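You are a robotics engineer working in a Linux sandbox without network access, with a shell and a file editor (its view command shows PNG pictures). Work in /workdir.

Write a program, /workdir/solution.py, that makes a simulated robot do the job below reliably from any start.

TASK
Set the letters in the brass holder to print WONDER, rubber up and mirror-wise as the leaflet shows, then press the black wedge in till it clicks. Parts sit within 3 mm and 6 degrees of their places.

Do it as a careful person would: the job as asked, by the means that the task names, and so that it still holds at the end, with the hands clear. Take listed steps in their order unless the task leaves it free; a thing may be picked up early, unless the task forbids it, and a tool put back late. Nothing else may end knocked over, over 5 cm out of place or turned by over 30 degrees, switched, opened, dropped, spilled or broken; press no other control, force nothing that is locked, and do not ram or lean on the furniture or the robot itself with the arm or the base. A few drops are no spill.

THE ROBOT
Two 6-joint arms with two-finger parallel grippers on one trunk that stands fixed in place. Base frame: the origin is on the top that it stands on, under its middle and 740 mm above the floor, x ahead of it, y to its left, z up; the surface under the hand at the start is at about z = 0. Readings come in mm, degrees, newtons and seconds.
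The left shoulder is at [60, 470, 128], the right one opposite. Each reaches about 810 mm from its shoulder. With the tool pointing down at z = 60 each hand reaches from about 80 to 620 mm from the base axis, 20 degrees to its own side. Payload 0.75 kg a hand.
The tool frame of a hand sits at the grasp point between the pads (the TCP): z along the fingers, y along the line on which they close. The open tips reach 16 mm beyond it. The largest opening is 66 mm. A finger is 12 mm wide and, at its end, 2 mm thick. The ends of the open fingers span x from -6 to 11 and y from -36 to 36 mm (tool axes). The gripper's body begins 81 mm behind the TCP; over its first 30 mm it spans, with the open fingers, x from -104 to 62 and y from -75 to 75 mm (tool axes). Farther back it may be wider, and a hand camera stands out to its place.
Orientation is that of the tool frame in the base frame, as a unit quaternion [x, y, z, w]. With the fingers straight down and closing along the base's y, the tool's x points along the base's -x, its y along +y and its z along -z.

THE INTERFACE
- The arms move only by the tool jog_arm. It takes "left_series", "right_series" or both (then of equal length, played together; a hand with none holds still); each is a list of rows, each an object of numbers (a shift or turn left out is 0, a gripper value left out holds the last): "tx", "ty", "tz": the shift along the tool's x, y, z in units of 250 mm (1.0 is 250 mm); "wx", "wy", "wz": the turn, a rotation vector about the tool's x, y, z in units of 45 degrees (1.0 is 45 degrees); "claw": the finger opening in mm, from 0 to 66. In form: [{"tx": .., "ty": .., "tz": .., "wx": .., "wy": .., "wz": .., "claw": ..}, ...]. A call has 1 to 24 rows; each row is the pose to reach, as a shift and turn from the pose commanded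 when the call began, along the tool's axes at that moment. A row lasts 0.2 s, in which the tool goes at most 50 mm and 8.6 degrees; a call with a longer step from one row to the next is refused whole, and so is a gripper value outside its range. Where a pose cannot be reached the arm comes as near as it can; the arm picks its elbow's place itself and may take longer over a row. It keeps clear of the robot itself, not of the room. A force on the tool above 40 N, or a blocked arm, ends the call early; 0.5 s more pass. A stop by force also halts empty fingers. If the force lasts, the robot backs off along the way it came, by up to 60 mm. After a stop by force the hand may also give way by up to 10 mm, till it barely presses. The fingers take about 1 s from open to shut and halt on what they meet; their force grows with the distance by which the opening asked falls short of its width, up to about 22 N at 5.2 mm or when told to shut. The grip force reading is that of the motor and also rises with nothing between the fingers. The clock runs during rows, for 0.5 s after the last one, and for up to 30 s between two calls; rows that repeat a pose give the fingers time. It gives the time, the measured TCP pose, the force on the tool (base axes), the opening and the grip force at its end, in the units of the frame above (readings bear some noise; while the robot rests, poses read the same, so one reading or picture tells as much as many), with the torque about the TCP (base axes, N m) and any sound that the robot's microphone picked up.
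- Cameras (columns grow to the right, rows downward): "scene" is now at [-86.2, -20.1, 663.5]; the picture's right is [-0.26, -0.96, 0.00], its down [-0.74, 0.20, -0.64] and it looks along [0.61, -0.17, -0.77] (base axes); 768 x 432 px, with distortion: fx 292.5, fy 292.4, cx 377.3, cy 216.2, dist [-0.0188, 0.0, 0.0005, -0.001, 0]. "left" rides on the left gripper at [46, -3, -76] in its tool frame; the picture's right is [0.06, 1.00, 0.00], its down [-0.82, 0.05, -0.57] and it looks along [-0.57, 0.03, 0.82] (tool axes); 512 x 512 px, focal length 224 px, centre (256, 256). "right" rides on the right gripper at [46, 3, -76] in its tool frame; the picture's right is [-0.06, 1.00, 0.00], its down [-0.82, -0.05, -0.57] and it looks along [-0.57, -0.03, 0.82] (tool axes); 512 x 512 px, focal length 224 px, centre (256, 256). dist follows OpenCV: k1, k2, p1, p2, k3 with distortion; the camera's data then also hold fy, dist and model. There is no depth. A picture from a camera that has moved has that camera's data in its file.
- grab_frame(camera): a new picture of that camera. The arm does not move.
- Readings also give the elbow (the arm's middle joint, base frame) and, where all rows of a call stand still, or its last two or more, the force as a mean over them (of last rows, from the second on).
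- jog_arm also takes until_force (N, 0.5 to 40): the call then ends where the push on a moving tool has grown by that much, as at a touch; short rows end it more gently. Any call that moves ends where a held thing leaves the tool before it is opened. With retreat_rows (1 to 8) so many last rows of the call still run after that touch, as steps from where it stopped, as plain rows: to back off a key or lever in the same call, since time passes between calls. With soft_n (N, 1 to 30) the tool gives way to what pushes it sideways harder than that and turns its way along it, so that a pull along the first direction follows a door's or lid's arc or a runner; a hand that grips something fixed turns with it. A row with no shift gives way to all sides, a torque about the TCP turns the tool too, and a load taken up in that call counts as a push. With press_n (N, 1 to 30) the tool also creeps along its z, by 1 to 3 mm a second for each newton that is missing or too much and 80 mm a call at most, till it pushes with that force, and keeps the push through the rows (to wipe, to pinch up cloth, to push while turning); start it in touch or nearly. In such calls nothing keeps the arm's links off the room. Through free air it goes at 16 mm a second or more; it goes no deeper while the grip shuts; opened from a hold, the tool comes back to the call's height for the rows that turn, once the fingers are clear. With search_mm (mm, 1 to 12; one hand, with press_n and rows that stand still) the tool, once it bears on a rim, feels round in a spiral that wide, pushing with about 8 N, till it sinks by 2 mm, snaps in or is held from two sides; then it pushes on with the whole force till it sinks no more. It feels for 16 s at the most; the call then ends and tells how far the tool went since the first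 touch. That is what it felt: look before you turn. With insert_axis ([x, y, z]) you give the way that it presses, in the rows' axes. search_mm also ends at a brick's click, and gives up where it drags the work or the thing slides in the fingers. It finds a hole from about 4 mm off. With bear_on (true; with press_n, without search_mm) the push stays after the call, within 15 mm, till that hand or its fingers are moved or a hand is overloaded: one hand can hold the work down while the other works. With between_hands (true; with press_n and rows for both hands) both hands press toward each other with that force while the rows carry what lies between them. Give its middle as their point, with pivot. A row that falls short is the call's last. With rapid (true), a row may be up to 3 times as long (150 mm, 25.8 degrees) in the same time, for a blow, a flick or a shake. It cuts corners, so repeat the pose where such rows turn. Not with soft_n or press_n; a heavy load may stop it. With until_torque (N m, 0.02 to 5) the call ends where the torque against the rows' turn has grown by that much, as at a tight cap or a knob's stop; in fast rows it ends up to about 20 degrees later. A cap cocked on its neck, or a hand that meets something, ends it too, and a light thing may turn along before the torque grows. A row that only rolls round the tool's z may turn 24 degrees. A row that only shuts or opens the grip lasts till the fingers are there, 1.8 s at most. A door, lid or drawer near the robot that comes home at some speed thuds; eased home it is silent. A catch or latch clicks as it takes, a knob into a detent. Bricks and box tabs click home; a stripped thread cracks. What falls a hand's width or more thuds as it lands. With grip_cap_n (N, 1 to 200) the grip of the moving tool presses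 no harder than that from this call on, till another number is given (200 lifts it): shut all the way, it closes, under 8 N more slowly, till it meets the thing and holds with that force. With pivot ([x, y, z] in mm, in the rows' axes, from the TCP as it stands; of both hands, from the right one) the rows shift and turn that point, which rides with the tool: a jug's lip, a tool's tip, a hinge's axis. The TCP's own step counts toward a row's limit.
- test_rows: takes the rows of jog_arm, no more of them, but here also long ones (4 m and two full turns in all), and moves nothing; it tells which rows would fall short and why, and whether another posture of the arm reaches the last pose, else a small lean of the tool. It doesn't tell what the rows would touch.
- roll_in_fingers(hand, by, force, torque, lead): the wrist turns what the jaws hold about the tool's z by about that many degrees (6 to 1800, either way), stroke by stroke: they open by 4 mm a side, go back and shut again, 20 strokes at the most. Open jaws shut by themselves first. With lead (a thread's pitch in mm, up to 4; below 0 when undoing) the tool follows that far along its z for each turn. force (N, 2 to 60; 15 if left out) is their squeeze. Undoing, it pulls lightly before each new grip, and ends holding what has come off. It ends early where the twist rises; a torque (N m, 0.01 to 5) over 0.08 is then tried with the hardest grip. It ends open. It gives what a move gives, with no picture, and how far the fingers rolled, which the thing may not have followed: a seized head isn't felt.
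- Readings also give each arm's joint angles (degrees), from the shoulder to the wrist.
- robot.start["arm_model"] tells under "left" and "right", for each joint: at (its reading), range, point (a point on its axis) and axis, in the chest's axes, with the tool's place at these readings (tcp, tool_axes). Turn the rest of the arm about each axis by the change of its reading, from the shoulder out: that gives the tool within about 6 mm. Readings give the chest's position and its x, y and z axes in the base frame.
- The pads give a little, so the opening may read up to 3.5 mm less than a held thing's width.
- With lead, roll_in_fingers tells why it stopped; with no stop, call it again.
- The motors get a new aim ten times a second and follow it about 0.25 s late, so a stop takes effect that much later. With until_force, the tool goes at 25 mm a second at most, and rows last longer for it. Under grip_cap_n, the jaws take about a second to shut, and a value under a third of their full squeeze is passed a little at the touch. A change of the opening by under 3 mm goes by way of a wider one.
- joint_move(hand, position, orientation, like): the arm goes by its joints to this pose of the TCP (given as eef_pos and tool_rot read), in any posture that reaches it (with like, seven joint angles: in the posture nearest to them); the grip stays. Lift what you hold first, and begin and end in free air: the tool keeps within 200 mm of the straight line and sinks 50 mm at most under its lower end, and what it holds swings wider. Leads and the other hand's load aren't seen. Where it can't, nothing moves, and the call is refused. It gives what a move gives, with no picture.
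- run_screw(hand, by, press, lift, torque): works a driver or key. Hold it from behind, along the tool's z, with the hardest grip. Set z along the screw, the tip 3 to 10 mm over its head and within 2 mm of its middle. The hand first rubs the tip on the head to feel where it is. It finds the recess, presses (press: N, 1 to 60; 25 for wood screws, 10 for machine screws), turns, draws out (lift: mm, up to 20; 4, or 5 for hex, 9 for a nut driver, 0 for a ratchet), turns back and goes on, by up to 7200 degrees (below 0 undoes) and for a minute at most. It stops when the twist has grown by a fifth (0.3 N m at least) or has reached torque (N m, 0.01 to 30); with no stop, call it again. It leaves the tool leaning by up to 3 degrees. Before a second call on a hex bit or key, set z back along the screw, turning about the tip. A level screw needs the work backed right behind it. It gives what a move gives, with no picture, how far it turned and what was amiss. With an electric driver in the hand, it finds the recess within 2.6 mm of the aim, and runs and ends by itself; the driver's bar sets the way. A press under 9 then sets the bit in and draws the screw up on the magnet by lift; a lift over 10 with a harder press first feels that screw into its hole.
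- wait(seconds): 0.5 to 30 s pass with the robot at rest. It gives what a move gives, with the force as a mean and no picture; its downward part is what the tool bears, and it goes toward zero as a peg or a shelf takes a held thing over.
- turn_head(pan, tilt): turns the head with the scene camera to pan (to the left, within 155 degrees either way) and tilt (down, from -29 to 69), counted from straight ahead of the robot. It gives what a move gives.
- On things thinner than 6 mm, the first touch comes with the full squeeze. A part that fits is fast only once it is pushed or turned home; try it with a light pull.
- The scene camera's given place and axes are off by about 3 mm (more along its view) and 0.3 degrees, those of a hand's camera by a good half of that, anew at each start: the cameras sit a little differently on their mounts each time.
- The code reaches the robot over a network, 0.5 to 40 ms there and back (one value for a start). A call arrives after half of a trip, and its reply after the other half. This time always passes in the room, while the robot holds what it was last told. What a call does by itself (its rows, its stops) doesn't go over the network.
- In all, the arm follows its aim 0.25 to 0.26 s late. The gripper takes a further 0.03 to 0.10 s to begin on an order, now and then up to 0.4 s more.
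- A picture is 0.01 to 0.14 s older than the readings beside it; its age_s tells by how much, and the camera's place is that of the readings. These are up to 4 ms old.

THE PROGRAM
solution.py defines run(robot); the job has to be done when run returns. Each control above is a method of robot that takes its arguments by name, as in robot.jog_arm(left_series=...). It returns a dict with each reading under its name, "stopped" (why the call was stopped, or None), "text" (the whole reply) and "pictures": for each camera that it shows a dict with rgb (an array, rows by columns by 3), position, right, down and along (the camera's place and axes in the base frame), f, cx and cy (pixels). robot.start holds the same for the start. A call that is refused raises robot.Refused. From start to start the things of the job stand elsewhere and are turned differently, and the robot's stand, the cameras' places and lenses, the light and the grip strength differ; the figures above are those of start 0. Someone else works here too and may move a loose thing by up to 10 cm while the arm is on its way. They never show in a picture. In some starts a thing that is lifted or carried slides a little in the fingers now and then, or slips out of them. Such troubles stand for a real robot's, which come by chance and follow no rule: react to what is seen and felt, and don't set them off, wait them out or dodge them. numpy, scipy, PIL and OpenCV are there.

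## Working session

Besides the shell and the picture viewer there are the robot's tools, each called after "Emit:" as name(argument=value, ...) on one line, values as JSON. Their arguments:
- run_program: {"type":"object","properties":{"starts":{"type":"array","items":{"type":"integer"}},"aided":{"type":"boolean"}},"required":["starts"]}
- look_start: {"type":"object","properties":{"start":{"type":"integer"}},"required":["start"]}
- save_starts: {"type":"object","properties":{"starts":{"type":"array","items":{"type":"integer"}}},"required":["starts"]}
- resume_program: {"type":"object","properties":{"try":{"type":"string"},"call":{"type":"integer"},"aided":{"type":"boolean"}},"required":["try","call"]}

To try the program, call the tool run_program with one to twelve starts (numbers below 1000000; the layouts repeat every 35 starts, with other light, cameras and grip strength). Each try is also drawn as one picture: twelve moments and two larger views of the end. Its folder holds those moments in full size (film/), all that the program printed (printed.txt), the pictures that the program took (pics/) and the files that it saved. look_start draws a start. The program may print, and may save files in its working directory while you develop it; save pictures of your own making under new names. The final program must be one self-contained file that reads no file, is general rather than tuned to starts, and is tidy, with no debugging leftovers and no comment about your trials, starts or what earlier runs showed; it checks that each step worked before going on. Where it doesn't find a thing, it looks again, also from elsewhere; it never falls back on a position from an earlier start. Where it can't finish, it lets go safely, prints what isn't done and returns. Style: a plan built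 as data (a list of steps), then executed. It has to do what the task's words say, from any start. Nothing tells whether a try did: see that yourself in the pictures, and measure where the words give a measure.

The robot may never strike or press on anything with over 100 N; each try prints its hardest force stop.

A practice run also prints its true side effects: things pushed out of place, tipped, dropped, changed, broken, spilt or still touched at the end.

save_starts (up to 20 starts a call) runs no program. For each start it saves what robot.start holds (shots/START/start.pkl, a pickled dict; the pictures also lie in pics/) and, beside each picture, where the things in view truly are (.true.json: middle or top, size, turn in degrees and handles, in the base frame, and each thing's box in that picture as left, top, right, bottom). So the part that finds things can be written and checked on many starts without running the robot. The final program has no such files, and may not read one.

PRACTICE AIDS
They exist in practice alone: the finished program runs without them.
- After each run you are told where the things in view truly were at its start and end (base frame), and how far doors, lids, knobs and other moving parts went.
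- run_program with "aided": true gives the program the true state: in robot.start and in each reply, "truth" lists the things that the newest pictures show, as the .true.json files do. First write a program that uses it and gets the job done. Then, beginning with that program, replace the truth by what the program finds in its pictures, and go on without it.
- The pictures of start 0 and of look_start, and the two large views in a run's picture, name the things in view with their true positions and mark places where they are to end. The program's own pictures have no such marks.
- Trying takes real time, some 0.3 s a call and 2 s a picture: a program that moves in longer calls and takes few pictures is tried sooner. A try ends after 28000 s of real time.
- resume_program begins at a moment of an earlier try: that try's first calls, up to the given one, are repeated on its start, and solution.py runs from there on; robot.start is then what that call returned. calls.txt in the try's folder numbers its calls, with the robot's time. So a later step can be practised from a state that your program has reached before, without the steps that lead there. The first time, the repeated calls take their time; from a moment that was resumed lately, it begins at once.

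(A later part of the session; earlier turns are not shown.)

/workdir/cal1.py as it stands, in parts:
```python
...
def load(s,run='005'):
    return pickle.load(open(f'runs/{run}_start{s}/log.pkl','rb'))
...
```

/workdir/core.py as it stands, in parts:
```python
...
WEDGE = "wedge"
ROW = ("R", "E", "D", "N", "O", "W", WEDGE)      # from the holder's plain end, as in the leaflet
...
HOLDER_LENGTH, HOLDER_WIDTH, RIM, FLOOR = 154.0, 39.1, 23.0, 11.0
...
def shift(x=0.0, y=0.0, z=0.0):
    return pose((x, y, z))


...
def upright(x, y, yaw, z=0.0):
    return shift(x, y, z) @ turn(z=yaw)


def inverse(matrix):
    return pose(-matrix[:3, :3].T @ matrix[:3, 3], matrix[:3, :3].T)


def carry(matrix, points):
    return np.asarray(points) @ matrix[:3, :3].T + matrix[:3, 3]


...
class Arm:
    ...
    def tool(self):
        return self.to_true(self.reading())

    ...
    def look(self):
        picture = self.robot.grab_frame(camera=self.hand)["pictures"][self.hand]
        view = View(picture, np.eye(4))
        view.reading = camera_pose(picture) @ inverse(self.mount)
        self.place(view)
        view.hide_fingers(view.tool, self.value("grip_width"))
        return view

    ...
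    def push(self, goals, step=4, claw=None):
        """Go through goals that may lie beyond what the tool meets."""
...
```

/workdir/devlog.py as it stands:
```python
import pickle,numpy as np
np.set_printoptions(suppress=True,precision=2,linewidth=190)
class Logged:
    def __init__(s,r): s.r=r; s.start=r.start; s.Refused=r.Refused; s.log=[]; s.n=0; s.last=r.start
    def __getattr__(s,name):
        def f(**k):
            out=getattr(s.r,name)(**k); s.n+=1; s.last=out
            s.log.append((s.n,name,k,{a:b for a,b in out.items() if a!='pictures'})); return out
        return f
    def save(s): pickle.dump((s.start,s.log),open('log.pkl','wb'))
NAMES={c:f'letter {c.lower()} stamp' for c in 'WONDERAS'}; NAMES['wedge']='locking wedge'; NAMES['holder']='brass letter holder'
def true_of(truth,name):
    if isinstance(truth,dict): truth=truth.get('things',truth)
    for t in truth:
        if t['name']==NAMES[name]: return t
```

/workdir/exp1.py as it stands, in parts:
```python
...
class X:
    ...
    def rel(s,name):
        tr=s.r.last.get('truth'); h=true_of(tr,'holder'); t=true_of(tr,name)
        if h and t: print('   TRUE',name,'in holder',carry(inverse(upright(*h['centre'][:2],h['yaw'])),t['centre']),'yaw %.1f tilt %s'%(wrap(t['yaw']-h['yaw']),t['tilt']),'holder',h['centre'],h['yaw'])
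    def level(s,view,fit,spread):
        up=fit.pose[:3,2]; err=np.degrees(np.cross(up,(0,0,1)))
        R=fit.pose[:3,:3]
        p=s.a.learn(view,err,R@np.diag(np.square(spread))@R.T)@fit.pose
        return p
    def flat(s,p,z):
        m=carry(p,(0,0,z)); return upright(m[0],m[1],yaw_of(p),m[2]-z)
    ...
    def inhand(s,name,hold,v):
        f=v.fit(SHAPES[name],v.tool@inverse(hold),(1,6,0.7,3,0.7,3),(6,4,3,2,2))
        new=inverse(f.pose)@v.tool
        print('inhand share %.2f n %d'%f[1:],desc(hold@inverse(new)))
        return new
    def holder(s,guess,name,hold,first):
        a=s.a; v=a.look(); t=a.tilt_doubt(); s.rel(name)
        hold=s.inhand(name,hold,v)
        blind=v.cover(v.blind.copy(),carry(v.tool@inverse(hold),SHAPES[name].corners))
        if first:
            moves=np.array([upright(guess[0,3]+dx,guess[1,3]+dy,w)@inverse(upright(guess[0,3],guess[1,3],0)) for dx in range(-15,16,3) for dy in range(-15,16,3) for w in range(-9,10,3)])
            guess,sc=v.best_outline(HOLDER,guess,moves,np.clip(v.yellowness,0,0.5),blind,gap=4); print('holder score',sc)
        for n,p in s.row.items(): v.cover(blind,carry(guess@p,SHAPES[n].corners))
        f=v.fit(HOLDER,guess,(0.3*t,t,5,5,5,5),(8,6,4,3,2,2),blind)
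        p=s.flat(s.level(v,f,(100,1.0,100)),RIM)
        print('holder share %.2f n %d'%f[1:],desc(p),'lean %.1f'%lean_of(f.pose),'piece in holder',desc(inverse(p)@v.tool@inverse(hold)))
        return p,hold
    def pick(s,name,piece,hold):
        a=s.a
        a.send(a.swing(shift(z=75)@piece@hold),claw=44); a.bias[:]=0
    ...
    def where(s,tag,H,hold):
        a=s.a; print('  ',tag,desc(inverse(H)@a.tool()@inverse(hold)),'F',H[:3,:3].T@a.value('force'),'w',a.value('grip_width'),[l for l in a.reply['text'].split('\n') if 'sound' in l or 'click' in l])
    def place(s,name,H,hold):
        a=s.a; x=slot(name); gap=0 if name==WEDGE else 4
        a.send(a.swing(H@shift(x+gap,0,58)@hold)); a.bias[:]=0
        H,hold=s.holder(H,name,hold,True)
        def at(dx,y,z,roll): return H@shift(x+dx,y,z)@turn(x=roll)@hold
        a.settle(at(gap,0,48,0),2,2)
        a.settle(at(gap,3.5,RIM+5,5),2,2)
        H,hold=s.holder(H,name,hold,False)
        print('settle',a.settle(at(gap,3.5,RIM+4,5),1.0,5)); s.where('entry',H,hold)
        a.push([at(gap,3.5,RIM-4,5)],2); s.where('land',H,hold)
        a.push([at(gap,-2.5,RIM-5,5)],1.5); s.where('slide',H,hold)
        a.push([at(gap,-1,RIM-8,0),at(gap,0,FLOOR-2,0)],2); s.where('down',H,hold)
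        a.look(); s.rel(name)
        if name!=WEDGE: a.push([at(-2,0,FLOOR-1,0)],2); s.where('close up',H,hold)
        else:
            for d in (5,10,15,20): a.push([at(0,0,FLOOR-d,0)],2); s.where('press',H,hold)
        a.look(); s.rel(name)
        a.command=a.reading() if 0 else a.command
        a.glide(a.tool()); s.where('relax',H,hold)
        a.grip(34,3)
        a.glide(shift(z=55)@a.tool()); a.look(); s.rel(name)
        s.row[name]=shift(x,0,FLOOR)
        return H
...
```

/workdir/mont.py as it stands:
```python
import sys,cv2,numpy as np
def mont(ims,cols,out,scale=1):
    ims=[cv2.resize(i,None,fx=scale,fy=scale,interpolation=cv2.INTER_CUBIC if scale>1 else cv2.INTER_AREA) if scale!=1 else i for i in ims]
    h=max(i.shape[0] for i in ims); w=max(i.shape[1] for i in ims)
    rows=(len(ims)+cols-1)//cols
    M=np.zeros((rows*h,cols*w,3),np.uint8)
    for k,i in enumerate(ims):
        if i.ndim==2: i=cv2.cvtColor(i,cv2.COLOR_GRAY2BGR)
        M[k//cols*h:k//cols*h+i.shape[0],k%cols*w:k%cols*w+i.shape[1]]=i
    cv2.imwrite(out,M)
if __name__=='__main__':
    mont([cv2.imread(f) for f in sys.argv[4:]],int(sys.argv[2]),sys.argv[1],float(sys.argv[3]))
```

Emit:
run_program(starts=[4], aided=true)

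```text
start 4: the program crashed; ended at 236 s after 205 calls; force stops 1, the hardest at 40 N; side effects: letter w is still touched; type wedge is still touched; picture: runs/010_start4/film.png
truly, at the start (base frame, mm): brass letter holder middle [253.0, -241.0, 12.0], turned 169.0 degrees; letter r stamp middle [452.0, -135.0, 16.0], turned -163.0 degrees; letter e stamp middle [444.0, -234.0, 16.0], turned -78.0 degrees; letter d stamp middle [407.0, -78.0, 16.0], turned 22.0 degrees; letter n stamp middle [318.0, -334.0, 16.0], turned 27.0 degrees; letter o stamp middle [343.0, -109.0, 16.0], turned 58.0 degrees; letter w stamp middle [323.0, 42.0, 16.0], turned -32.0 degrees; locking wedge middle [430.0, -308.0, 14.0], turned -169.0 degrees; shrine column middle [423.0, 395.0, 69.0], turned -90.0 degrees; shrine column middle [423.0, 335.0, 69.0], turned -90.0 degrees; letter s stamp middle [338.0, -410.0, 16.0], turned -90.0 degrees; shrine plinth middle [318.0, 545.0, 10.0], turned -90.0 degrees; column stand middle [423.0, 365.0, 10.0], turned -90.0 degrees; leaflet middle [626.0, 545.0, 133.0], turned -90.0 degrees; shrine roof middle [298.0, 320.0, 22.0], turned -90.0 degrees; brass finial middle [413.0, 270.0, 15.0], turned -90.0 degrees
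truly, at the end (base frame, mm): brass letter holder middle [255.0, -236.0, 12.0], turned 169.0 degrees; letter r stamp middle [349.0, -255.0, 8.0], turned -120.0 degrees; letter e stamp middle [305.0, -247.0, 19.0], turned 52.0 degrees; letter d stamp middle [281.0, -242.0, 27.0], turned 169.0 degrees; letter n stamp middle [262.0, -238.0, 27.0], turned 169.0 degrees; letter o stamp middle [242.0, -234.0, 27.0], turned 169.0 degrees; letter w stamp middle [205.0, -227.0, 29.0], turned 169.0 degrees; locking wedge middle [212.0, -227.0, 58.0], turned 167.0 degrees; shrine column middle [423.0, 395.0, 69.0], turned -90.0 degrees; letter a stamp middle [268.0, -20.0, 16.0], turned -90.0 degrees; shrine column middle [423.0, 335.0, 69.0], turned -90.0 degrees; shrine plinth middle [318.0, 545.0, 10.0], turned -90.0 degrees; column stand middle [423.0, 365.0, 10.0], turned -90.0 degrees; leaflet middle [626.0, 545.0, 133.0], turned -90.0 degrees; shrine roof middle [298.0, 320.0, 22.0], turned -90.0 degrees; brass finial middle [413.0, 270.0, 15.0], turned -90.0 degrees
Traceback (most recent call last):
  File "solution.py", line 7, in run
    try: exp1.go(robot)
         ~~~~~~~^^^^^^^
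  File "/workdir/exp1.py", line 97, in go
    H=x.place(name,H,hold)
  File "/workdir/exp1.py", line 72, in place
    a.push([at(gap,3.5,RIM-4,5)],2); s.where('land',H,hold)
    ~~~~~~^^^^^^^^^^^^^^^^^^^^^^^^^
  File "/workdir/core.py", line 609, in push
    self.send(rows, claw)
    ~~~~~~~~~^^^^^^^^^^^^
  File "/workdir/core.py", line 549, in send
    raise Trouble(self.reply["stopped"])
core.Trouble: stopped in row 7 (right hand): the force on the tool passed its limit at 40 N (the readings are from after the stop); the commanded pose is now the measured one
```

```bash
cd /workdir && sed 's/  */ /g' runs/010_start4/res.txt | head -60
```

```text
True [ 0.74 -2.81 -0.08]
===== R 180
read R
sight R share 1.00 n 24 [ 452.7 -135.83 -0.58] [ -0. -0. -166.65] lean 3.4 [ 0.01 -0.06 -0.06 -3.07 -0.06 0.01]
sight R share 1.00 n 35 [ 452.96 -136.3 -0.83] [ -0. -0. -166.86] lean 0.5 [ 0.09 -0.12 -0.12 -3.22 -0.14 -0.16]
settle 0.5392133636598551
grip 20.7 33.1
grip 20.7
inhand share 1.00 n 29 [ 0.6 -0.03 -0.26] [-0.11 -0.58 -0.21]
 TRUE R in holder [-58.65 -2.23 70. ] yaw 4.0 tilt 1 holder [253.0, -241.0, 12.0] 169.0
inhand share 0.61 n 17 [ 0. -0.12 0.62] [-0.13 0.62 -0.08]
holder score 0.33998602777542314
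holder share 1.00 n 77 [ 259.58 -241.34 -1.13] [ 0. 0. 165.14] lean 1.2 piece in holder [-50.66 -3.07 54.6 ] [0.37 0.54 4.35]
 TRUE R in holder [-61.95 4.26 44. ] yaw 0.0 tilt 6 holder [253.0, -241.0, 12.0] 169.0
inhand share 0.61 n 17 [0.38 0.1 0.28] [-0.01 -0.52 0.03]
holder share 1.00 n 76 [ 259.96 -240.79 -1.49] [ 0. 0. 164.98] lean 0.6 piece in holder [-53.42 5.09 29.08] [ 5.02 -0.25 0.12]
settle 0.4640319604664826
 entry [-54.38 3.06 27.38] [4.31 0.23 0.14] F [ 0.59 -0.26 -0.3 ] w 20.7 []
 land [-55.31 2.78 23.9 ] [4.64 0.27 0.03] F [ 4.03 4.29 14.6 ] w 20.7 []
 slide [-56.15 0.56 23.91] [ 4.96 0.33 -0.21] F [ 5.47 10.48 17.1 ] w 20.7 []
 down [-59.55 -3.64 22.22] [-2.02 1.72 0.32] F [ 1.05 2.25 22.6 ] w 21.0 []
 TRUE R in holder [-66.89 -1.8 38. ] yaw 0.0 tilt 1 holder [253.0, -241.0, 12.0] 169.0
 close up [-60.68 -3.91 21.06] [-1.53 0.86 0.18] F [ 5.2 6.47 21.1 ] w 20.7 []
 TRUE R in holder [-66.7 -2.78 38. ] yaw 0.0 tilt 2 holder [254.0, -241.0, 12.0] 169.0
 relax [-61.26 -4.05 21.26] [-1.52 0.86 0.29] F [-0.53 -1.9 2.8 ] w 20.7 []
 TRUE R in holder [-66.7 -2.78 39. ] yaw 0.0 tilt 0 holder [254.0, -241.0, 12.0] 169.0
===== E 180
read E
sight E share 0.90 n 18 [ 443.48 -232.83 -2.56] [ 0. 0. -81.34] lean 0.1 [ 0.23 -0.22 -0.22 -3.65 -0.31 0. ]
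sight E share 0.91 n 30 [ 443.09 -232.65 -2.58] [ 0. 0. -81.54] lean 0.5 [ 0.23 -0.23 -0.23 -3.56 -0.26 0.11]
settle 0.7872925883129852
grip 20.7 32.9
grip 20.7
inhand share 1.00 n 27 [1.23 0.03 1.02] [-0.08 0.03 -0.01]
 TRUE E in holder [-48.24 1.83 71. ] yaw 0.0 tilt 1 holder [254.0, -241.0, 12.0] 169.0
inhand share 0.57 n 16 [1.73 0.51 1.5 ] [-0.06 -2.22 -0.02]
holder score 0.3634878736023509
holder share 1.00 n 76 [ 272.17 -244.01 -1.05] [ 0. 0. 164.96] lean 0.6 piece in holder [-27.49 2.29 55.72] [ 0.64 -2.27 0.15]
 TRUE E in holder [-54.7 3.63 53. ] yaw 4.0 tilt 45 holder [254.0, -241.0, 12.0] 169.0
inhand share 0.24 n 6 [-2.38 0.05 0.53] [0.2 3.13 0.28]
holder share 0.99 n 76 [ 272.26 -244.06 -1.61] [ 0. 0. 164.88] lean 0.3 piece in holder [-42.12 6.32 28.85] [ 5.35 3.39 -0.08]
settle 0.8839778414106925
 entry [-39.15 3.77 27.65] [ 4.78 0.37 -0.34] F [-1.08 -1.74 0. ] w 21.0 []
 land [-39.23 3.43 21.17] [ 4.8 0.1 -0.05] F [-0.28 -0.49 1.1 ] w 21.0 []
 slide [-41.21 -2.03 17.79] [ 4.91 0.01 -0.04] F [ 2.08 1.49 -0.3 ] w 21.0 []
 down [-39.04 -0.26 11.89] [-0.71 0.55 -0.03] F [-0.59 0.26 7.8 ] w 21.0 []
 TRUE E in holder [-51.97 0.09 35. ] yaw -1.0 tilt 42 holder [254.0, -241.0, 12.0] 169.0
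 close up [-43.57 -0.62 12.13] [-0.13 0.05 0.16] F [4.02 3.16 5.2 ] w 21.0 []
 TRUE E in holder [-57.07 0.11 35. ] yaw -1.0 tilt 42 holder [254.0, -241.0, 12.0] 169.0
 relax [-43.11 0.08 12.34] [ 0.02 -0.16 0.27] F [-0.56 0.16 -0.9 ] w 21.0 []
 TRUE E in holder [-46.87 0.06 19. ] yaw -174.0 tilt 90 holder [254.0, -241.0, 12.0] 169.0
===== D 0
read D
sight D share 1.00 n 22 [408.31 -78.87 0.45] [ 0. 0. 17.93] lean 0.3 [ 0.25 -0.25 -0.25 -3.67 -0.29 0.31]
sight D share 1.00 n 37 [407.66 -79.63 -0.82] [ 0. 0. 17.88] lean 0.2 [ 0.25 -0.23 -0.23 -3.68 -0.28 0.33]
settle 0.238053356702906
grip 20.7 32.6
grip 20.7
inhand share 0.97 n 28 [ 0.12 -0.02 0.75] [ 0.05 -0.4 -0.09]
 TRUE D in holder [-42.75 -0.16 69. ] yaw 0.0 tilt 1 holder [254.0, -241.0, 12.0] 169.0
```

```bash
cd /workdir && sed 's/  */ /g' runs/010_start4/res.txt | tail -n +60 | grep -v '^sight\|^grip\|^read\|^settle' | cut -c1-170; ls runs/010_start4/pics | grep right.png | tr '\n' ' '
```

```text
 TRUE D in holder [-42.75 -0.16 69. ] yaw 0.0 tilt 1 holder [254.0, -241.0, 12.0] 169.0
inhand share 0.59 n 17 [-0.21 -0.01 -0.3 ] [-0.03 0.45 0.04]
holder score 0.23628460521429356
holder share 1.00 n 65 [ 249.51 -237.36 -1.32] [ 0. 0. 164.81] lean 0.7 piece in holder [-44.89 -0.52 53.53] [ 0.66 0.39 -0.12]
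 TRUE D in holder [-21.19 -1.06 45. ] yaw 0.0 tilt 5 holder [254.0, -241.0, 12.0] 169.0
inhand share 0.55 n 16 [-0.05 0.01 -0.09] [ 0.05 0.2 -0.06]
holder share 1.00 n 99 [ 250.81 -239.88 -0.91] [ 0. 0. 164.81] lean 0.1 piece in holder [-20.43 0.62 28.45] [ 4.72 0.27 -0.32]
 entry [-22.09 3.66 26.28] [ 4.58 0.28 -0.25] F [ 0.15 -0.17 0.1 ] w 20.7 []
 land [-21.62 2.73 20.77] [ 4.86 -0.06 0.25] F [0.31 1.53 0.4 ] w 20.7 []
 slide [-22.82 1.65 17.7 ] [ 5.57 -0.3 -0.2 ] F [1.73 6.58 1.7 ] w 20.7 []
 down [-23.31 -1.2 11.31] [-1.05 0.64 0.31] F [-0.49 0.28 0.4 ] w 20.7 []
 TRUE D in holder [-22.36 0.12 28. ] yaw -1.0 tilt 1 holder [254.0, -239.0, 12.0] 170.0
 close up [-27.67 -1.32 12.18] [-0.35 0.17 0.16] F [ 1.75 2.34 -0.5 ] w 20.7 []
 TRUE D in holder [-27.46 0.24 28. ] yaw -1.0 tilt 1 holder [254.0, -239.0, 12.0] 170.0
 relax [-27.5 -0.9 12.37] [-0.22 0.08 0.15] F [-0.15 0.17 -2. ] w 20.7 []
 TRUE D in holder [-26.47 0.41 27. ] yaw -1.0 tilt 0 holder [254.0, -239.0, 12.0] 170.0
===== N 0
inhand share 0.80 n 24 [-0.2 0.04 -0.98] [ 0.01 1.08 -0.25]
 TRUE N in holder [-4.63 3.24 75. ] yaw -2.0 tilt 1 holder [254.0, -239.0, 12.0] 170.0
inhand share 0.45 n 13 [ 0.07 -0.04 -0.02] [-0.06 -0.21 -0.11]
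holder score 0.35405286963809673
holder share 1.00 n 99 [ 251.69 -238.36 -0.68] [ 0. 0. 165.83] lean 0.3 piece in holder [-3.14 3.54 56.94] [ 0.01 0.43 -1.59]
 TRUE N in holder [-4.75 -1.85 46. ] yaw 0.0 tilt 5 holder [254.0, -239.0, 12.0] 170.0
inhand share 0.74 n 23 [-2.25 -0.04 2.03] [-0.15 2.52 0.18]
holder share 1.00 n 96 [ 250.47 -239.23 -0.84] [ 0. 0. 166.] lean 0.4 piece in holder [-5.44 -1.29 30.37] [3.99 3.03 0.37]
 entry [-2.39 3.89 27.36] [ 4.7 0.09 -0.06] F [-0.32 0.02 -0.4 ] w 20.7 []
 land [-3.75 2.43 20.87] [ 4.91 0.09 -0.11] F [ 0.02 -0.51 1.5 ] w 20.7 []
 slide [-2.83 1.39 19. ] [ 5.63 -0.16 -0.23] F [1.99 7.71 1. ] w 20.7 []
 down [-4.25 -0.93 12.09] [-0.94 0.64 0.34] F [-0.7 0.75 5.8 ] w 20.7 []
 TRUE N in holder [-1.97 -0.35 27. ] yaw 0.0 tilt 2 holder [255.0, -238.0, 12.0] 170.0
 close up [-9.33 -0.61 12.35] [-0.36 0.14 0.55] F [ 0.87 1.04 -0.9 ] w 20.7 []
 TRUE N in holder [-7.07 -0.23 27. ] yaw 0.0 tilt 3 holder [255.0, -238.0, 12.0] 170.0
 relax [-9.33 -0.61 12.55] [-0.35 0.14 0.55] F [-1.14 -0.8 -1.9 ] w 20.7 []
 TRUE N in holder [-6.08 -0.06 27. ] yaw 0.0 tilt 0 holder [255.0, -238.0, 12.0] 170.0
===== O 0
inhand share 1.00 n 31 [-1.19 0. 0.4 ] [-0.04 0.4 0.12]
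 TRUE O in holder [15.64 -2.32 72. ] yaw 0.0 tilt 1 holder [255.0, -238.0, 12.0] 170.0
inhand share 0.56 n 19 [-1.53 -0.6 1.16] [-0.02 1.8 0.09]
holder score 0.3682289711197829
holder share 1.00 n 82 [ 250.98 -238.46 -0.86] [ 0. 0. 165.64] lean 0.0 piece in holder [15.04 -1.64 55.92] [0.67 1.95 0.35]
 TRUE O in holder [20.04 1.5 44. ] yaw -1.0 tilt 6 holder [255.0, -238.0, 12.0] 170.0
inhand share 0.72 n 23 [-1.98 -0.63 1.52] [-0.45 2.38 0.43]
holder share 1.00 n 92 [ 250.5 -238.74 -0.64] [ 0. 0. 165.96] lean 0.7 piece in holder [16.65 1.97 29.72] [4.16 2.63 0.1 ]
 entry [17.81 3.77 26.52] [4.22 0.26 0.31] F [-0.1 -0.02 -1. ] w 20.7 []
 land [17.68 0.97 21.01] [4.45 0.15 0.12] F [ 0.51 -1.62 1.5 ] w 20.7 []
 slide [17.19 0.43 18.31] [ 5.3 -0.21 0.15] F [ 1.38 5.19 -0.5 ] w 20.7 []
 down [16.43 -1.14 13.56] [-1.02 0.59 0.04] F [0.17 1.38 8.5 ] w 20.7 []
 TRUE O in holder [20.4 -0.11 27. ] yaw 0.0 tilt 4 holder [255.0, -237.0, 12.0] 169.0
 close up [15.85 -1.6 13.6 ] [-0.48 0.08 0.27] F [4.85 4.51 8.3 ] w 20.7 []
 TRUE O in holder [19.41 -0.3 27. ] yaw 0.0 tilt 5 holder [255.0, -237.0, 12.0] 169.0
 relax [15.51 -1.48 13.7 ] [-0.48 0.08 0.27] F [0.46 2.28 1.9 ] w 20.7 []
 TRUE O in holder [20.59 -1.09 27. ] yaw 0.0 tilt 0 holder [255.0, -237.0, 12.0] 169.0
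===== W 180
inhand share 1.00 n 35 [ 0.27 0.09 -1.76] [0.19 0.3 0.04]
 TRUE W in holder [43.14 -1.8 74. ] yaw 1.0 tilt 1 holder [255.0, -237.0, 12.0] 169.0
inhand share 0.44 n 15 [ 0.71 -0.35 0.75] [-0.09 -1.03 -0.17]
holder score 0.3710576221487698
holder share 1.00 n 49 [ 252.88 -241.85 -1.61] [ 0. 0. 165.05] lean 0.1 piece in holder [45.04 -1.8 58.85] [ 0.59 -0.66 1.1 ]
 TRUE W in holder [43.93 -0.63 50. ] yaw 3.0 tilt 31 holder [255.0, -237.0, 12.0] 169.0
inhand share 0.44 n 14 [-1.1 -0.07 -6.14] [-0.27 -2.68 -0.43]
holder share 0.98 n 61 [ 253.7 -242.65 -1.43] [ 0. 0. 165.12] lean 0.1 piece in holder [45.23 1.49 24.76] [ 4.34 -2.79 0.07]
 entry [41.91 3.67 27.02] [ 5.43 -0.1 -0.06] F [-0.43 -1.87 -0.1 ] w 20.7 []
 land [41.58 0.75 24.04] [ 3.94 0.35 -0.29] F [ 0.32 -0.43 9. ] w 20.7 []
 slide [43.39 -2.97 20.87] [ 4.64 0.1 -0.31] F [3.08 5.16 8.5 ] w 20.7 []
 down [40.64 -1.37 14.97] [-1.29 0.51 -0.01] F [ 2.5 6.56 11.6 ] w 20.7 []
 TRUE W in holder [40.98 -1.2 41. ] yaw 0.0 tilt 36 holder [255.0, -237.0, 12.0] 169.0
 close up [40.5 -0.34 10.06] [ 0.03 -0.37 0.09] F [5.56 3.24 0.9 ] w 20.7 []
 TRUE W in holder [40.98 -1.2 36. ] yaw 1.0 tilt 35 holder [255.0, -237.0, 12.0] 169.0
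 relax [40.57 -0.22 10.16] [ 0.03 -0.37 0.09] F [ 3.12 0.73 -0.2 ] w 20.7 []
 TRUE W in holder [51.97 -0.09 30. ] yaw 0.0 tilt 59 holder [255.0, -237.0, 12.0] 169.0
===== wedge 180
wedge score 40.78858483355978
inhand share 1.00 n 17 [-0.59 -0.02 0.25] [-0.08 0.04 -0.11]
 TRUE wedge in holder [54.32 -1.67 66. ] yaw 0.0 tilt 0 holder [255.0, -237.0, 12.0] 169.0
inhand share 0.82 n 14 [ 0.23 -0.05 0.07] [-0.2 -0.43 -0.18]
holder score 0.3685962979045432
holder share 1.00 n 52 [ 254.76 -243.64 -1.85] [ 0. 0. 164.99] lean 0.1 piece in holder [58.29 -0.73 53.48] [ 0.29 -0.18 0.02]
 TRUE wedge in holder [48.62 -3.79 59. ] yaw -3.0 tilt 25 holder [255.0, -237.0, 12.0] 169.0
inhand share 0.59 n 10 [ 2.06 -0.31 1.15] [-0.4 0.78 -0.59]
holder share 0.97 n 57 [ 254.71 -243.59 -1.64] [ 0. 0. 165.1] lean 0.2 piece in holder [53.3 -1.89 39.45] [ 2.67 1.8 -1.36]
 entry [51.68 -0.48 37.71] [ 2.75 1.01 -0.71] F [-11.55 -2.87 24. ] w 21.0 []
000_right.png 002_right.png 006_right.png 008_right.png 014_right.png 017_right.png 020_right.png 029_right.png 031_right.png 036_right.png 039_right.png 043_right.png 050_right.png 053_right.png 058_right.png 066_right.png 068_right.png 073_right.png 076_right.png 078_right.png 086_right.png 088_right.png 093_right.png 104_right.png 106_right.png 111_right.png 114_right.png 117_right.png 123_right.png 125_right.png 131_right.png 137_right.png 139_right.png 144_right.png 147_right.png 149_right.png 155_right.png 157_right.png 162_right.png 170_right.png 172_right.png 176_right.png 179_right.png 182_right.png 187_right.png 189_right.png 195_right.png 202_right.png 205_right.png 209_right.png 212_right.png 215_right.png 221_right.png 223_right.png 228_right.png 
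```

```bash
cd /workdir
cd runs/010_start4/pics && python3 ../../../mont.py /workdir/my/a.png 4 0.75 $(ls *right.png | sed -n '3,14p')
```

```text
(no output)
```

View /workdir/my/a.png

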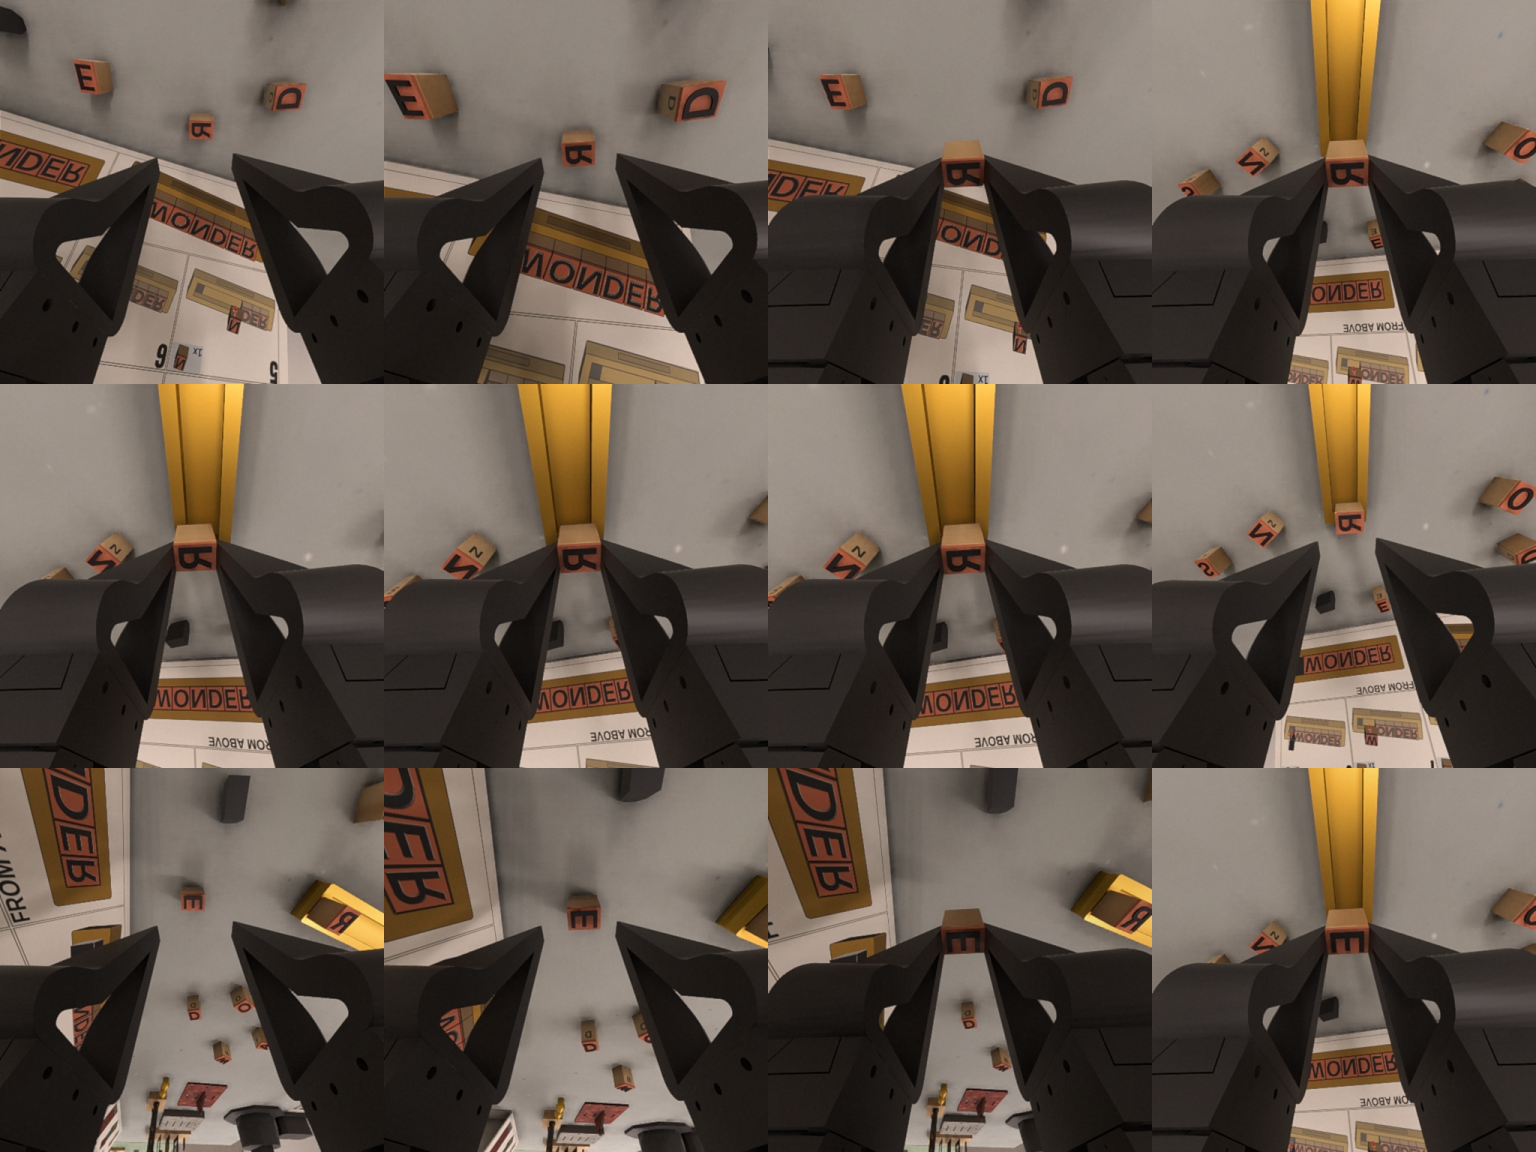

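```bash
cd /workdir && python3 - <<'E'
s=open('exp1.py').read()
s=s.replace("""        hold=s.inhand(name,hold,v)
        blind""","""        blind""")
s=s.replace("""        p=s.flat(s.level(v,f,(100,1.0,100)),RIM)
""","""        p=s.flat(s.level(v,f,(100,1.0,100)),RIM)
        tr=s.r.last.get('truth'); h=true_of(tr,'holder'); t=true_of(tr,name)
        tx=carry(inverse(upright(*h['centre'][:2],h['yaw'])),t['centre'])[0]
        p=p@shift((inverse(p)@v.tool@inverse(hold))[0,3]-tx)
""")
s=s.replace("gap=0 if name==WEDGE else 4","gap=0.7 if name==WEDGE else 6").replace("at(gap,-2.5,RIM-5,5)","at(gap,-1.5,RIM-5,5)")
s=s.replace("at(-2,0,FLOOR-1,0)","at(-3,0,FLOOR-1,0)")
s=s.replace("for d in (5,10,15,20): a.push([at(0,0,FLOOR-d,0)],2); s.where('press',H,hold)","for d in (4,7,10,13): a.push([at(0.7,0,FLOOR-d,0)],2); s.where('press',H,hold); a.look(); s.rel(name)")
s=s.replace("[l for l in a.reply['text'].split('\\n') if 'sound' in l or 'click' in l]","{k:v for k,v in a.reply.items() if not k.startswith(('left','right','chest','head','clock','text','truth','pictures','stopped'))}")
s+="""    tr=robot.grab_frame(camera='right')['truth']
    for n in ROW: x.rel(n)
"""
open('exp1.py','w').write(s)
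E
```

```text
(no output)
```

Emit:
run_program(starts=[4], aided=true)

```text
start 4: the program crashed; ended at 233 s after 205 calls; force stops 1, the hardest at 41 N; side effects: type wedge is still touched; picture: runs/011_start4/film.png
truly, at the start (base frame, mm): brass letter holder middle [253.0, -241.0, 12.0], turned 169.0 degrees; letter r stamp middle [452.0, -135.0, 16.0], turned -163.0 degrees; letter e stamp middle [444.0, -234.0, 16.0], turned -78.0 degrees; letter d stamp middle [407.0, -78.0, 16.0], turned 22.0 degrees; letter n stamp middle [318.0, -334.0, 16.0], turned 27.0 degrees; letter o stamp middle [343.0, -109.0, 16.0], turned 58.0 degrees; letter w stamp middle [323.0, 42.0, 16.0], turned -32.0 degrees; locking wedge middle [430.0, -308.0, 14.0], turned -169.0 degrees; shrine column middle [423.0, 395.0, 69.0], turned -90.0 degrees; shrine column middle [423.0, 335.0, 69.0], turned -90.0 degrees; letter s stamp middle [338.0, -410.0, 16.0], turned -90.0 degrees; shrine plinth middle [318.0, 545.0, 10.0], turned -90.0 degrees; column stand middle [423.0, 365.0, 10.0], turned -90.0 degrees; leaflet middle [626.0, 545.0, 133.0], turned -90.0 degrees; shrine roof middle [298.0, 320.0, 22.0], turned -90.0 degrees; brass finial middle [413.0, 270.0, 15.0], turned -90.0 degrees
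truly, at the end (base frame, mm): brass letter holder middle [254.0, -238.0, 12.0], turned 169.0 degrees; letter r stamp middle [311.0, -250.0, 27.0], turned 169.0 degrees; letter e stamp middle [296.0, -247.0, 27.0], turned 169.0 degrees; letter d stamp middle [280.0, -243.0, 27.0], turned 169.0 degrees; letter n stamp middle [262.0, -239.0, 27.0], turned 169.0 degrees; letter o stamp middle [242.0, -235.0, 27.0], turned 169.0 degrees; letter w stamp middle [218.0, -231.0, 27.0], turned 169.0 degrees; locking wedge middle [196.0, -226.0, 25.0], turned 168.0 degrees; shrine column middle [423.0, 395.0, 69.0], turned -90.0 degrees; letter a stamp middle [268.0, -20.0, 16.0], turned -90.0 degrees; shrine column middle [423.0, 335.0, 69.0], turned -90.0 degrees; shrine plinth middle [318.0, 545.0, 10.0], turned -90.0 degrees; column stand middle [423.0, 365.0, 10.0], turned -90.0 degrees; leaflet middle [626.0, 545.0, 133.0], turned -90.0 degrees; shrine roof middle [298.0, 320.0, 22.0], turned -90.0 degrees; brass finial middle [413.0, 270.0, 15.0], turned -90.0 degrees
Traceback (most recent call last):
  File "solution.py", line 7, in run
    try: exp1.go(robot)
         ~~~~~~~^^^^^^^
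  File "/workdir/exp1.py", line 99, in go
    H=x.place(name,H,hold)
  File "/workdir/exp1.py", line 80, in place
    for d in (4,7,10,13): a.push([at(0.7,0,FLOOR-d,0)],2); s.where('press',H,hold); a.look(); s.rel(name)
                          ~~~~~~^^^^^^^^^^^^^^^^^^^^^^^^^
  File "/workdir/core.py", line 609, in push
    self.send(rows, claw)
    ~~~~~~~~~^^^^^^^^^^^^
  File "/workdir/core.py", line 549, in send
    raise Trouble(self.reply["stopped"])
core.Trouble: stopped in row 2 (right hand): the force on the tool passed its limit at 41 N (the readings are from after the stop); the commanded pose is now the measured one
```

```bash
cd /workdir && sed 's/  */ /g; s/holder \[.*//' runs/011_start4/res.txt | grep -v '^sight\|^grip\|^read\|^settle\|^holder\|^inhand' | cut -c1-170
```

```text
True [ 0.74 -2.81 -0.08]
===== R 180
 TRUE R in 
 TRUE R in 
 entry [-52.86 2.85 27.14] [4.32 0.51 0.24] F [-0.61 -0.06 -0.8 ] w 20.7 {}
 land [-52.82 2.97 21.57] [ 4.77 0.32 -0.08] F [1.65 1.98 5.4 ] w 20.7 {}
 slide [-51.03 -0.14 17.92] [ 5.17 -0.2 -0.07] F [0.42 1.56 0.8 ] w 20.7 {}
 down [-51.98 -0.42 10.67] [-0.9 0.39 0.12] F [-1.66 -1.57 4.9 ] w 20.7 {}
 TRUE R in 
 close up [-60.53 -0.88 10.87] [-0.36 0.34 0.55] F [2.99 1.61 0.4 ] w 20.7 {}
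 TRUE R in 
 relax [-60.53 -0.89 10.97] [-0.36 0.34 0.44] F [-1.08 -1.01 -1.5 ] w 20.7 {}
 TRUE R in 
===== E 180
 TRUE E in 
 TRUE E in 
 entry [-36.56 3.1 27.01] [4.06 0.67 0.23] F [-0.93 -1.17 -1.8 ] w 20.7 {}
 land [-37.64 2.64 21.96] [ 4.76 0.4 -0.09] F [ 1.49 1.83 -0.7 ] w 20.7 {}
 slide [-35.86 -0.06 19.51] [ 5.16 -0.12 -0.22] F [2.49 6.33 3.3 ] w 20.7 {}
 down [-37.75 -0.54 10.84] [-0.92 0.6 0.12] F [-0.9 -2.09 0. ] w 20.7 {}
 TRUE E in 
 close up [-43.11 -0.95 10.88] [ 0.05 -0.08 0.4 ] F [3.57 1.76 0.5 ] w 20.7 {}
 TRUE E in 
 relax [-43.22 -0.73 11.07] [0.26 0.07 0.52] F [ 0.84 0.74 -1.7 ] w 20.7 {}
 TRUE E in 
===== D 0
 TRUE D in 
 TRUE D in 
 entry [-20.24 3.31 26.4 ] [4.24 0.31 0.08] F [-0.56 -1.07 -0.6 ] w 20.7 {}
 land [-20.46 2.12 20.7 ] [4.46 0.2 0.24] F [0.82 0.83 0.4 ] w 20.7 {}
 slide [-20.44 2.1 18.62] [ 5.19 -0.16 -0.24] F [1.25 6.09 1.5 ] w 20.7 {}
 down [-21.03 0.65 10.61] [-0.88 0.35 -0.01] F [-0.24 -1.09 2.9 ] w 20.7 {}
 TRUE D in 
 close up [-26.99 0.03 10.38] [-0.05 -0.12 0.39] F [4.52 4.55 4.7 ] w 20.7 {}
 TRUE D in 
 relax [-27.22 0.15 10.48] [ 0.07 -0.11 0.39] F [-0.01 2.06 0.9 ] w 20.7 {}
 TRUE D in 
===== N 0
 TRUE N in 
 TRUE N in 
 entry [-0.91 2.61 27.21] [ 4.72 0.22 -0.15] F [ 0.14 -0.58 -0.6 ] w 20.7 {}
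 land [-1.37 2.99 20.31] [4.69 0.28 0.04] F [-0.75 0.54 0.7 ] w 20.7 {}
 slide [-0.5 1.96 17.74] [ 5.65 -0.17 -0.07] F [0.48 3.51 0. ] w 20.7 {}
 down [-2.92 1.27 10.02] [-0.65 0.6 -0.06] F [-0.17 -0.14 1. ] w 20.7 {}
 TRUE N in 
 close up [-8.94 0.71 10.07] [ 0.21 -0.11 0.25] F [1.94 4.28 1.1 ] w 20.7 {}
 TRUE N in 
 relax [-8.85 0.74 10.17] [ 0.21 -0.11 0.25] F [ 0.6 -0.78 -1.7 ] w 20.7 {}
 TRUE N in 
===== O 0
 TRUE O in 
 TRUE O in 
 entry [20.22 3.8 27.18] [4.5 0.25 0.04] F [ 1.06 -0.98 -1.3 ] w 20.7 {}
 land [19.44 3.4 20.38] [ 5.1 -0.06 0.21] F [0.01 0.82 1.4 ] w 20.7 {}
 slide [18.79 2.06 16.82] [ 5.65 0. -0.24] F [1.42 7.84 1.6 ] w 20.7 {}
 down [19.74 0.72 10.08] [-0.6 0.23 -0.2 ] F [-1.3 -3.19 2. ] w 20.7 {}
 TRUE O in 
 close up [11.25 0.49 11.07] [-0.27 0.15 0.11] F [1.69 1.95 0.4 ] w 20.7 {}
 TRUE O in 
 relax [11.05 0.62 11.18] [-0.18 0.28 0.11] F [-1.06 -1.18 -0.6 ] w 20.7 {}
 TRUE O in 
===== W 180
 TRUE W in 
 TRUE W in 
 entry [44.45 3.47 27.91] [ 4.72 0.19 -0.17] F [ 0.19 0.05 -0.3 ] w 20.7 {}
 land [44.5 3.38 22.02] [4.83 0.16 0.34] F [0.85 0.73 8.8 ] w 20.7 {}
 slide [44.7 0.12 18.28] [ 5.55 -0.21 0.01] F [0.9 5.8 0.4] w 20.7 {}
 down [43.53 -1.1 11. ] [-0.79 0.55 0.06] F [-1.01 -2.11 2.4 ] w 20.7 {}
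 TRUE W in 
 close up [36.3 -1.59 12.42] [-0.3 0.15 0.13] F [ 1.82 0.56 -0.1 ] w 20.7 {}
 TRUE W in 
 relax [36.25 -1.55 12.63] [-0.17 0.06 0.01] F [ 0.47 -1.84 -2.4 ] w 20.7 {}
 TRUE W in 
===== wedge 180
wedge score 41.526181428328805
 TRUE wedge in 
 TRUE wedge in 
 entry [60.08 3.72 26.33] [ 4.69 0.25 -0.06] F [-0.6 -0.88 0.2 ] w 20.7 {}
 land [59.78 2.88 21.72] [ 4.47 0.19 -0.01] F [ 0.72 0.81 16.1 ] w 20.7 {}
 slide [59.37 -0.36 18.17] [ 5.16 0.04 -0.11] F [ 0.29 2.86 -0.6 ] w 20.7 {}
 down [58.38 -1.23 15.01] [-1.69 0.51 0.12] F [-0.01 3.2 15.9 ] w 20.7 {}
 TRUE wedge in 
 press [58.15 -0.91 13.99] [-0.69 0.66 -0.23] F [ 1.78 9.04 22.1 ] w 20.7 {}
 TRUE wedge in 
 press [58.16 -1.05 13.8 ] [-0.78 0.52 0.22] F [ 2.12 8.92 27.5 ] w 20.7 {}
 TRUE wedge in 
```

```bash
cd /workdir && grep TRUE runs/011_start4/res.txt | tail -14 | sed 's/  */ /g'; python3 - <<'E'
import pickle
s,l=pickle.load(open('runs/011_start4/log.pkl','rb'))
base=set(l[0][3])
for n,name,k,e in l:
    extra=[x for x in e['text'].split('\n') if not x.startswith(('left','right','chest','head','clock','truth'))]
    if name!='grab_frame' and (set(e)-base or extra): print(n,name,set(e)-base,extra)
print(l[-1][3]['text'])
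print([t for t in l[-2][3]['truth'] if 'wedge' in t['name'] or 'holder' in t['name']])
E
cat runs/011_start4/printed.txt | tail -5; tail -12 runs/011_start4/calls.txt
cd runs/011_start4/pics && python3 ../../../mont.py /workdir/my/a.png 3 1 $(ls *right.png | tail -6)
```

```text
 TRUE O in holder [20.39 -0.47 45. ] yaw 0.0 tilt 4 holder [254.0, -240.0, 12.0] 170.0
 TRUE O in holder [21.38 0.08 27. ] yaw 0.0 tilt 1 holder [254.0, -239.0, 12.0] 169.0
 TRUE O in holder [13.14 0.52 28. ] yaw 1.0 tilt 0 holder [254.0, -239.0, 12.0] 169.0
 TRUE O in holder [13.14 0.52 27. ] yaw 0.0 tilt 0 holder [254.0, -239.0, 12.0] 169.0
 TRUE W in holder [46.46 -3.19 71. ] yaw 1.0 tilt 1 holder [254.0, -239.0, 12.0] 169.0
 TRUE W in holder [44.15 3.49 43. ] yaw 0.0 tilt 5 holder [254.0, -239.0, 12.0] 169.0
 TRUE W in holder [44.72 0.54 27. ] yaw 0.0 tilt 1 holder [254.0, -238.0, 12.0] 169.0
 TRUE W in holder [37.66 0.19 28. ] yaw 0.0 tilt 0 holder [254.0, -238.0, 12.0] 169.0
 TRUE W in holder [36.67 -0. 27. ] yaw 0.0 tilt 0 holder [254.0, -238.0, 12.0] 169.0
 TRUE wedge in holder [58.43 -1.89 70. ] yaw 0.0 tilt 1 holder [254.0, -238.0, 12.0] 169.0
 TRUE wedge in holder [59.63 2.42 42. ] yaw -1.0 tilt 5 holder [254.0, -238.0, 12.0] 169.0
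 TRUE wedge in holder [59.22 -0.71 29. ] yaw -1.0 tilt 1 holder [254.0, -238.0, 12.0] 169.0
 TRUE wedge in holder [59.22 -0.71 28. ] yaw -1.0 tilt 1 holder [254.0, -238.0, 12.0] 169.0
 TRUE wedge in holder [59.23 0.32 28. ] yaw 1.0 tilt 0 holder [254.0, -238.0, 12.0] 168.0
13 jog_arm {'left_mean force', 'right_mean force'} []
29 jog_arm {'left_mean force', 'right_mean force'} []
30 jog_arm {'left_mean force', 'right_mean force'} []
41 jog_arm {'left_mean force', 'right_mean force'} []
59 jog_arm {'left_mean force', 'right_mean force'} []
60 jog_arm {'left_mean force', 'right_mean force'} []
72 jog_arm {'left_mean force', 'right_mean force'} []
90 jog_arm {'left_mean force', 'right_mean force'} []
91 jog_arm {'left_mean force', 'right_mean force'} []
103 jog_arm {'left_mean force', 'right_mean force'} []
119 jog_arm {'left_mean force', 'right_mean force'} []
120 jog_arm {'left_mean force', 'right_mean force'} []
129 jog_arm {'left_mean force', 'right_mean force'} []
146 jog_arm {'left_mean force', 'right_mean force'} []
147 jog_arm {'left_mean force', 'right_mean force'} []
160 jog_arm {'left_mean force', 'right_mean force'} []
175 jog_arm {'left_mean force', 'right_mean force'} []
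176 jog_arm {'left_mean force', 'right_mean force'} []
185 jog_arm {'left_mean force', 'right_mean force'} []
205 jog_arm {'stopped in row 2 (right hand)', 'heard', 'stops so far'} ['heard: snap', 'stops so far: 1, the hardest at 41 N', 'stopped in row 2 (right hand): the force on the tool passed its limit at 41 N (the readings are from after the stop); the commanded pose is now the measured one']
clock: 233.4
left_eef_pos: [396.0, 470.0, 262.6]
left_tool_rot: [0.0, 1.0, 0.003, -0.005]
left_force: [-0.2, 1.1, -0.2]
left_ft_torque: [-0.02, -0.03, 0.02]
left_grip_width: 66.1
left_grasp_force: 0.0
left_joint angles: [0.3, -3.7, 0.0, 87.8, -0.4, 96.6, 0.2]
left_elbow: [99.9, 469.9, 431.0]
right_eef_pos: [197.7, -230.5, 43.1]
right_tool_rot: [0.154, 0.988, 0.011, -0.022]
right_force: [1.3, 1.7, -3.5]
right_ft_torque: [0.22, -0.2, 0.01]
right_grip_width: 20.7
right_grasp_force: 32.8
right_joint angles: [58.0, -3.4, 0.0, 132.3, 3.7, 50.9, 73.3]
right_elbow: [82.0, -435.0, 431.0]
right joints allow a turn about the tool's z of: [100.0, -250.0]
chest position: [-0.1, -0.1, 128.1]
chest axes: [[1.0, 0.0, 0.0], [0.0, 1.0, 0.0], [0.0, 0.0, 1.0]]
head pan, tilt: [-20.0, 62.1]
heard: snap
stops so far: 1, the hardest at 41 N
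stopped in row 2 (right hand): the force on the tool passed its limit at 41 N (the readings are from after the stop); the commanded pose is now the measured one
[{'name': 'brass letter holder', 'centre': [254.0, -238.0, 12.0], 'size': [154.0, 39.0, 23.0], 'yaw': 168.0, 'tilt': 0, 'foot_top_z': [0.0, 23.0]}, {'name': 'locking wedge', 'centre': [196.0, -226.0, 28.0], 'size': [14.0, 22.0, 28.0], 'yaw': 169.0, 'tilt': 0, 'foot_top_z': [14.0, 42.0]}]
    self.send(rows, claw)
    ~~~~~~~~~^^^^^^^^^^^^
  File "/workdir/core.py", line 549, in send
    raise Trouble(self.reply["stopped"])
core.Trouble: stopped in row 2 (right hand): the force on the tool passed its limit at 41 N (the readings are from after the stop); the commanded pose is now the measured one
194 221.9 s jog_arm
195 223.0 s jog_arm
196 224.1 s jog_arm
197 225.8 s jog_arm
198 227.7 s jog_arm
199 230.1 s jog_arm
200 230.1 s grab_frame
201 231.1 s jog_arm
202 231.1 s grab_frame
203 232.4 s jog_arm
204 232.4 s grab_frame
205 233.4 s jog_arm
```

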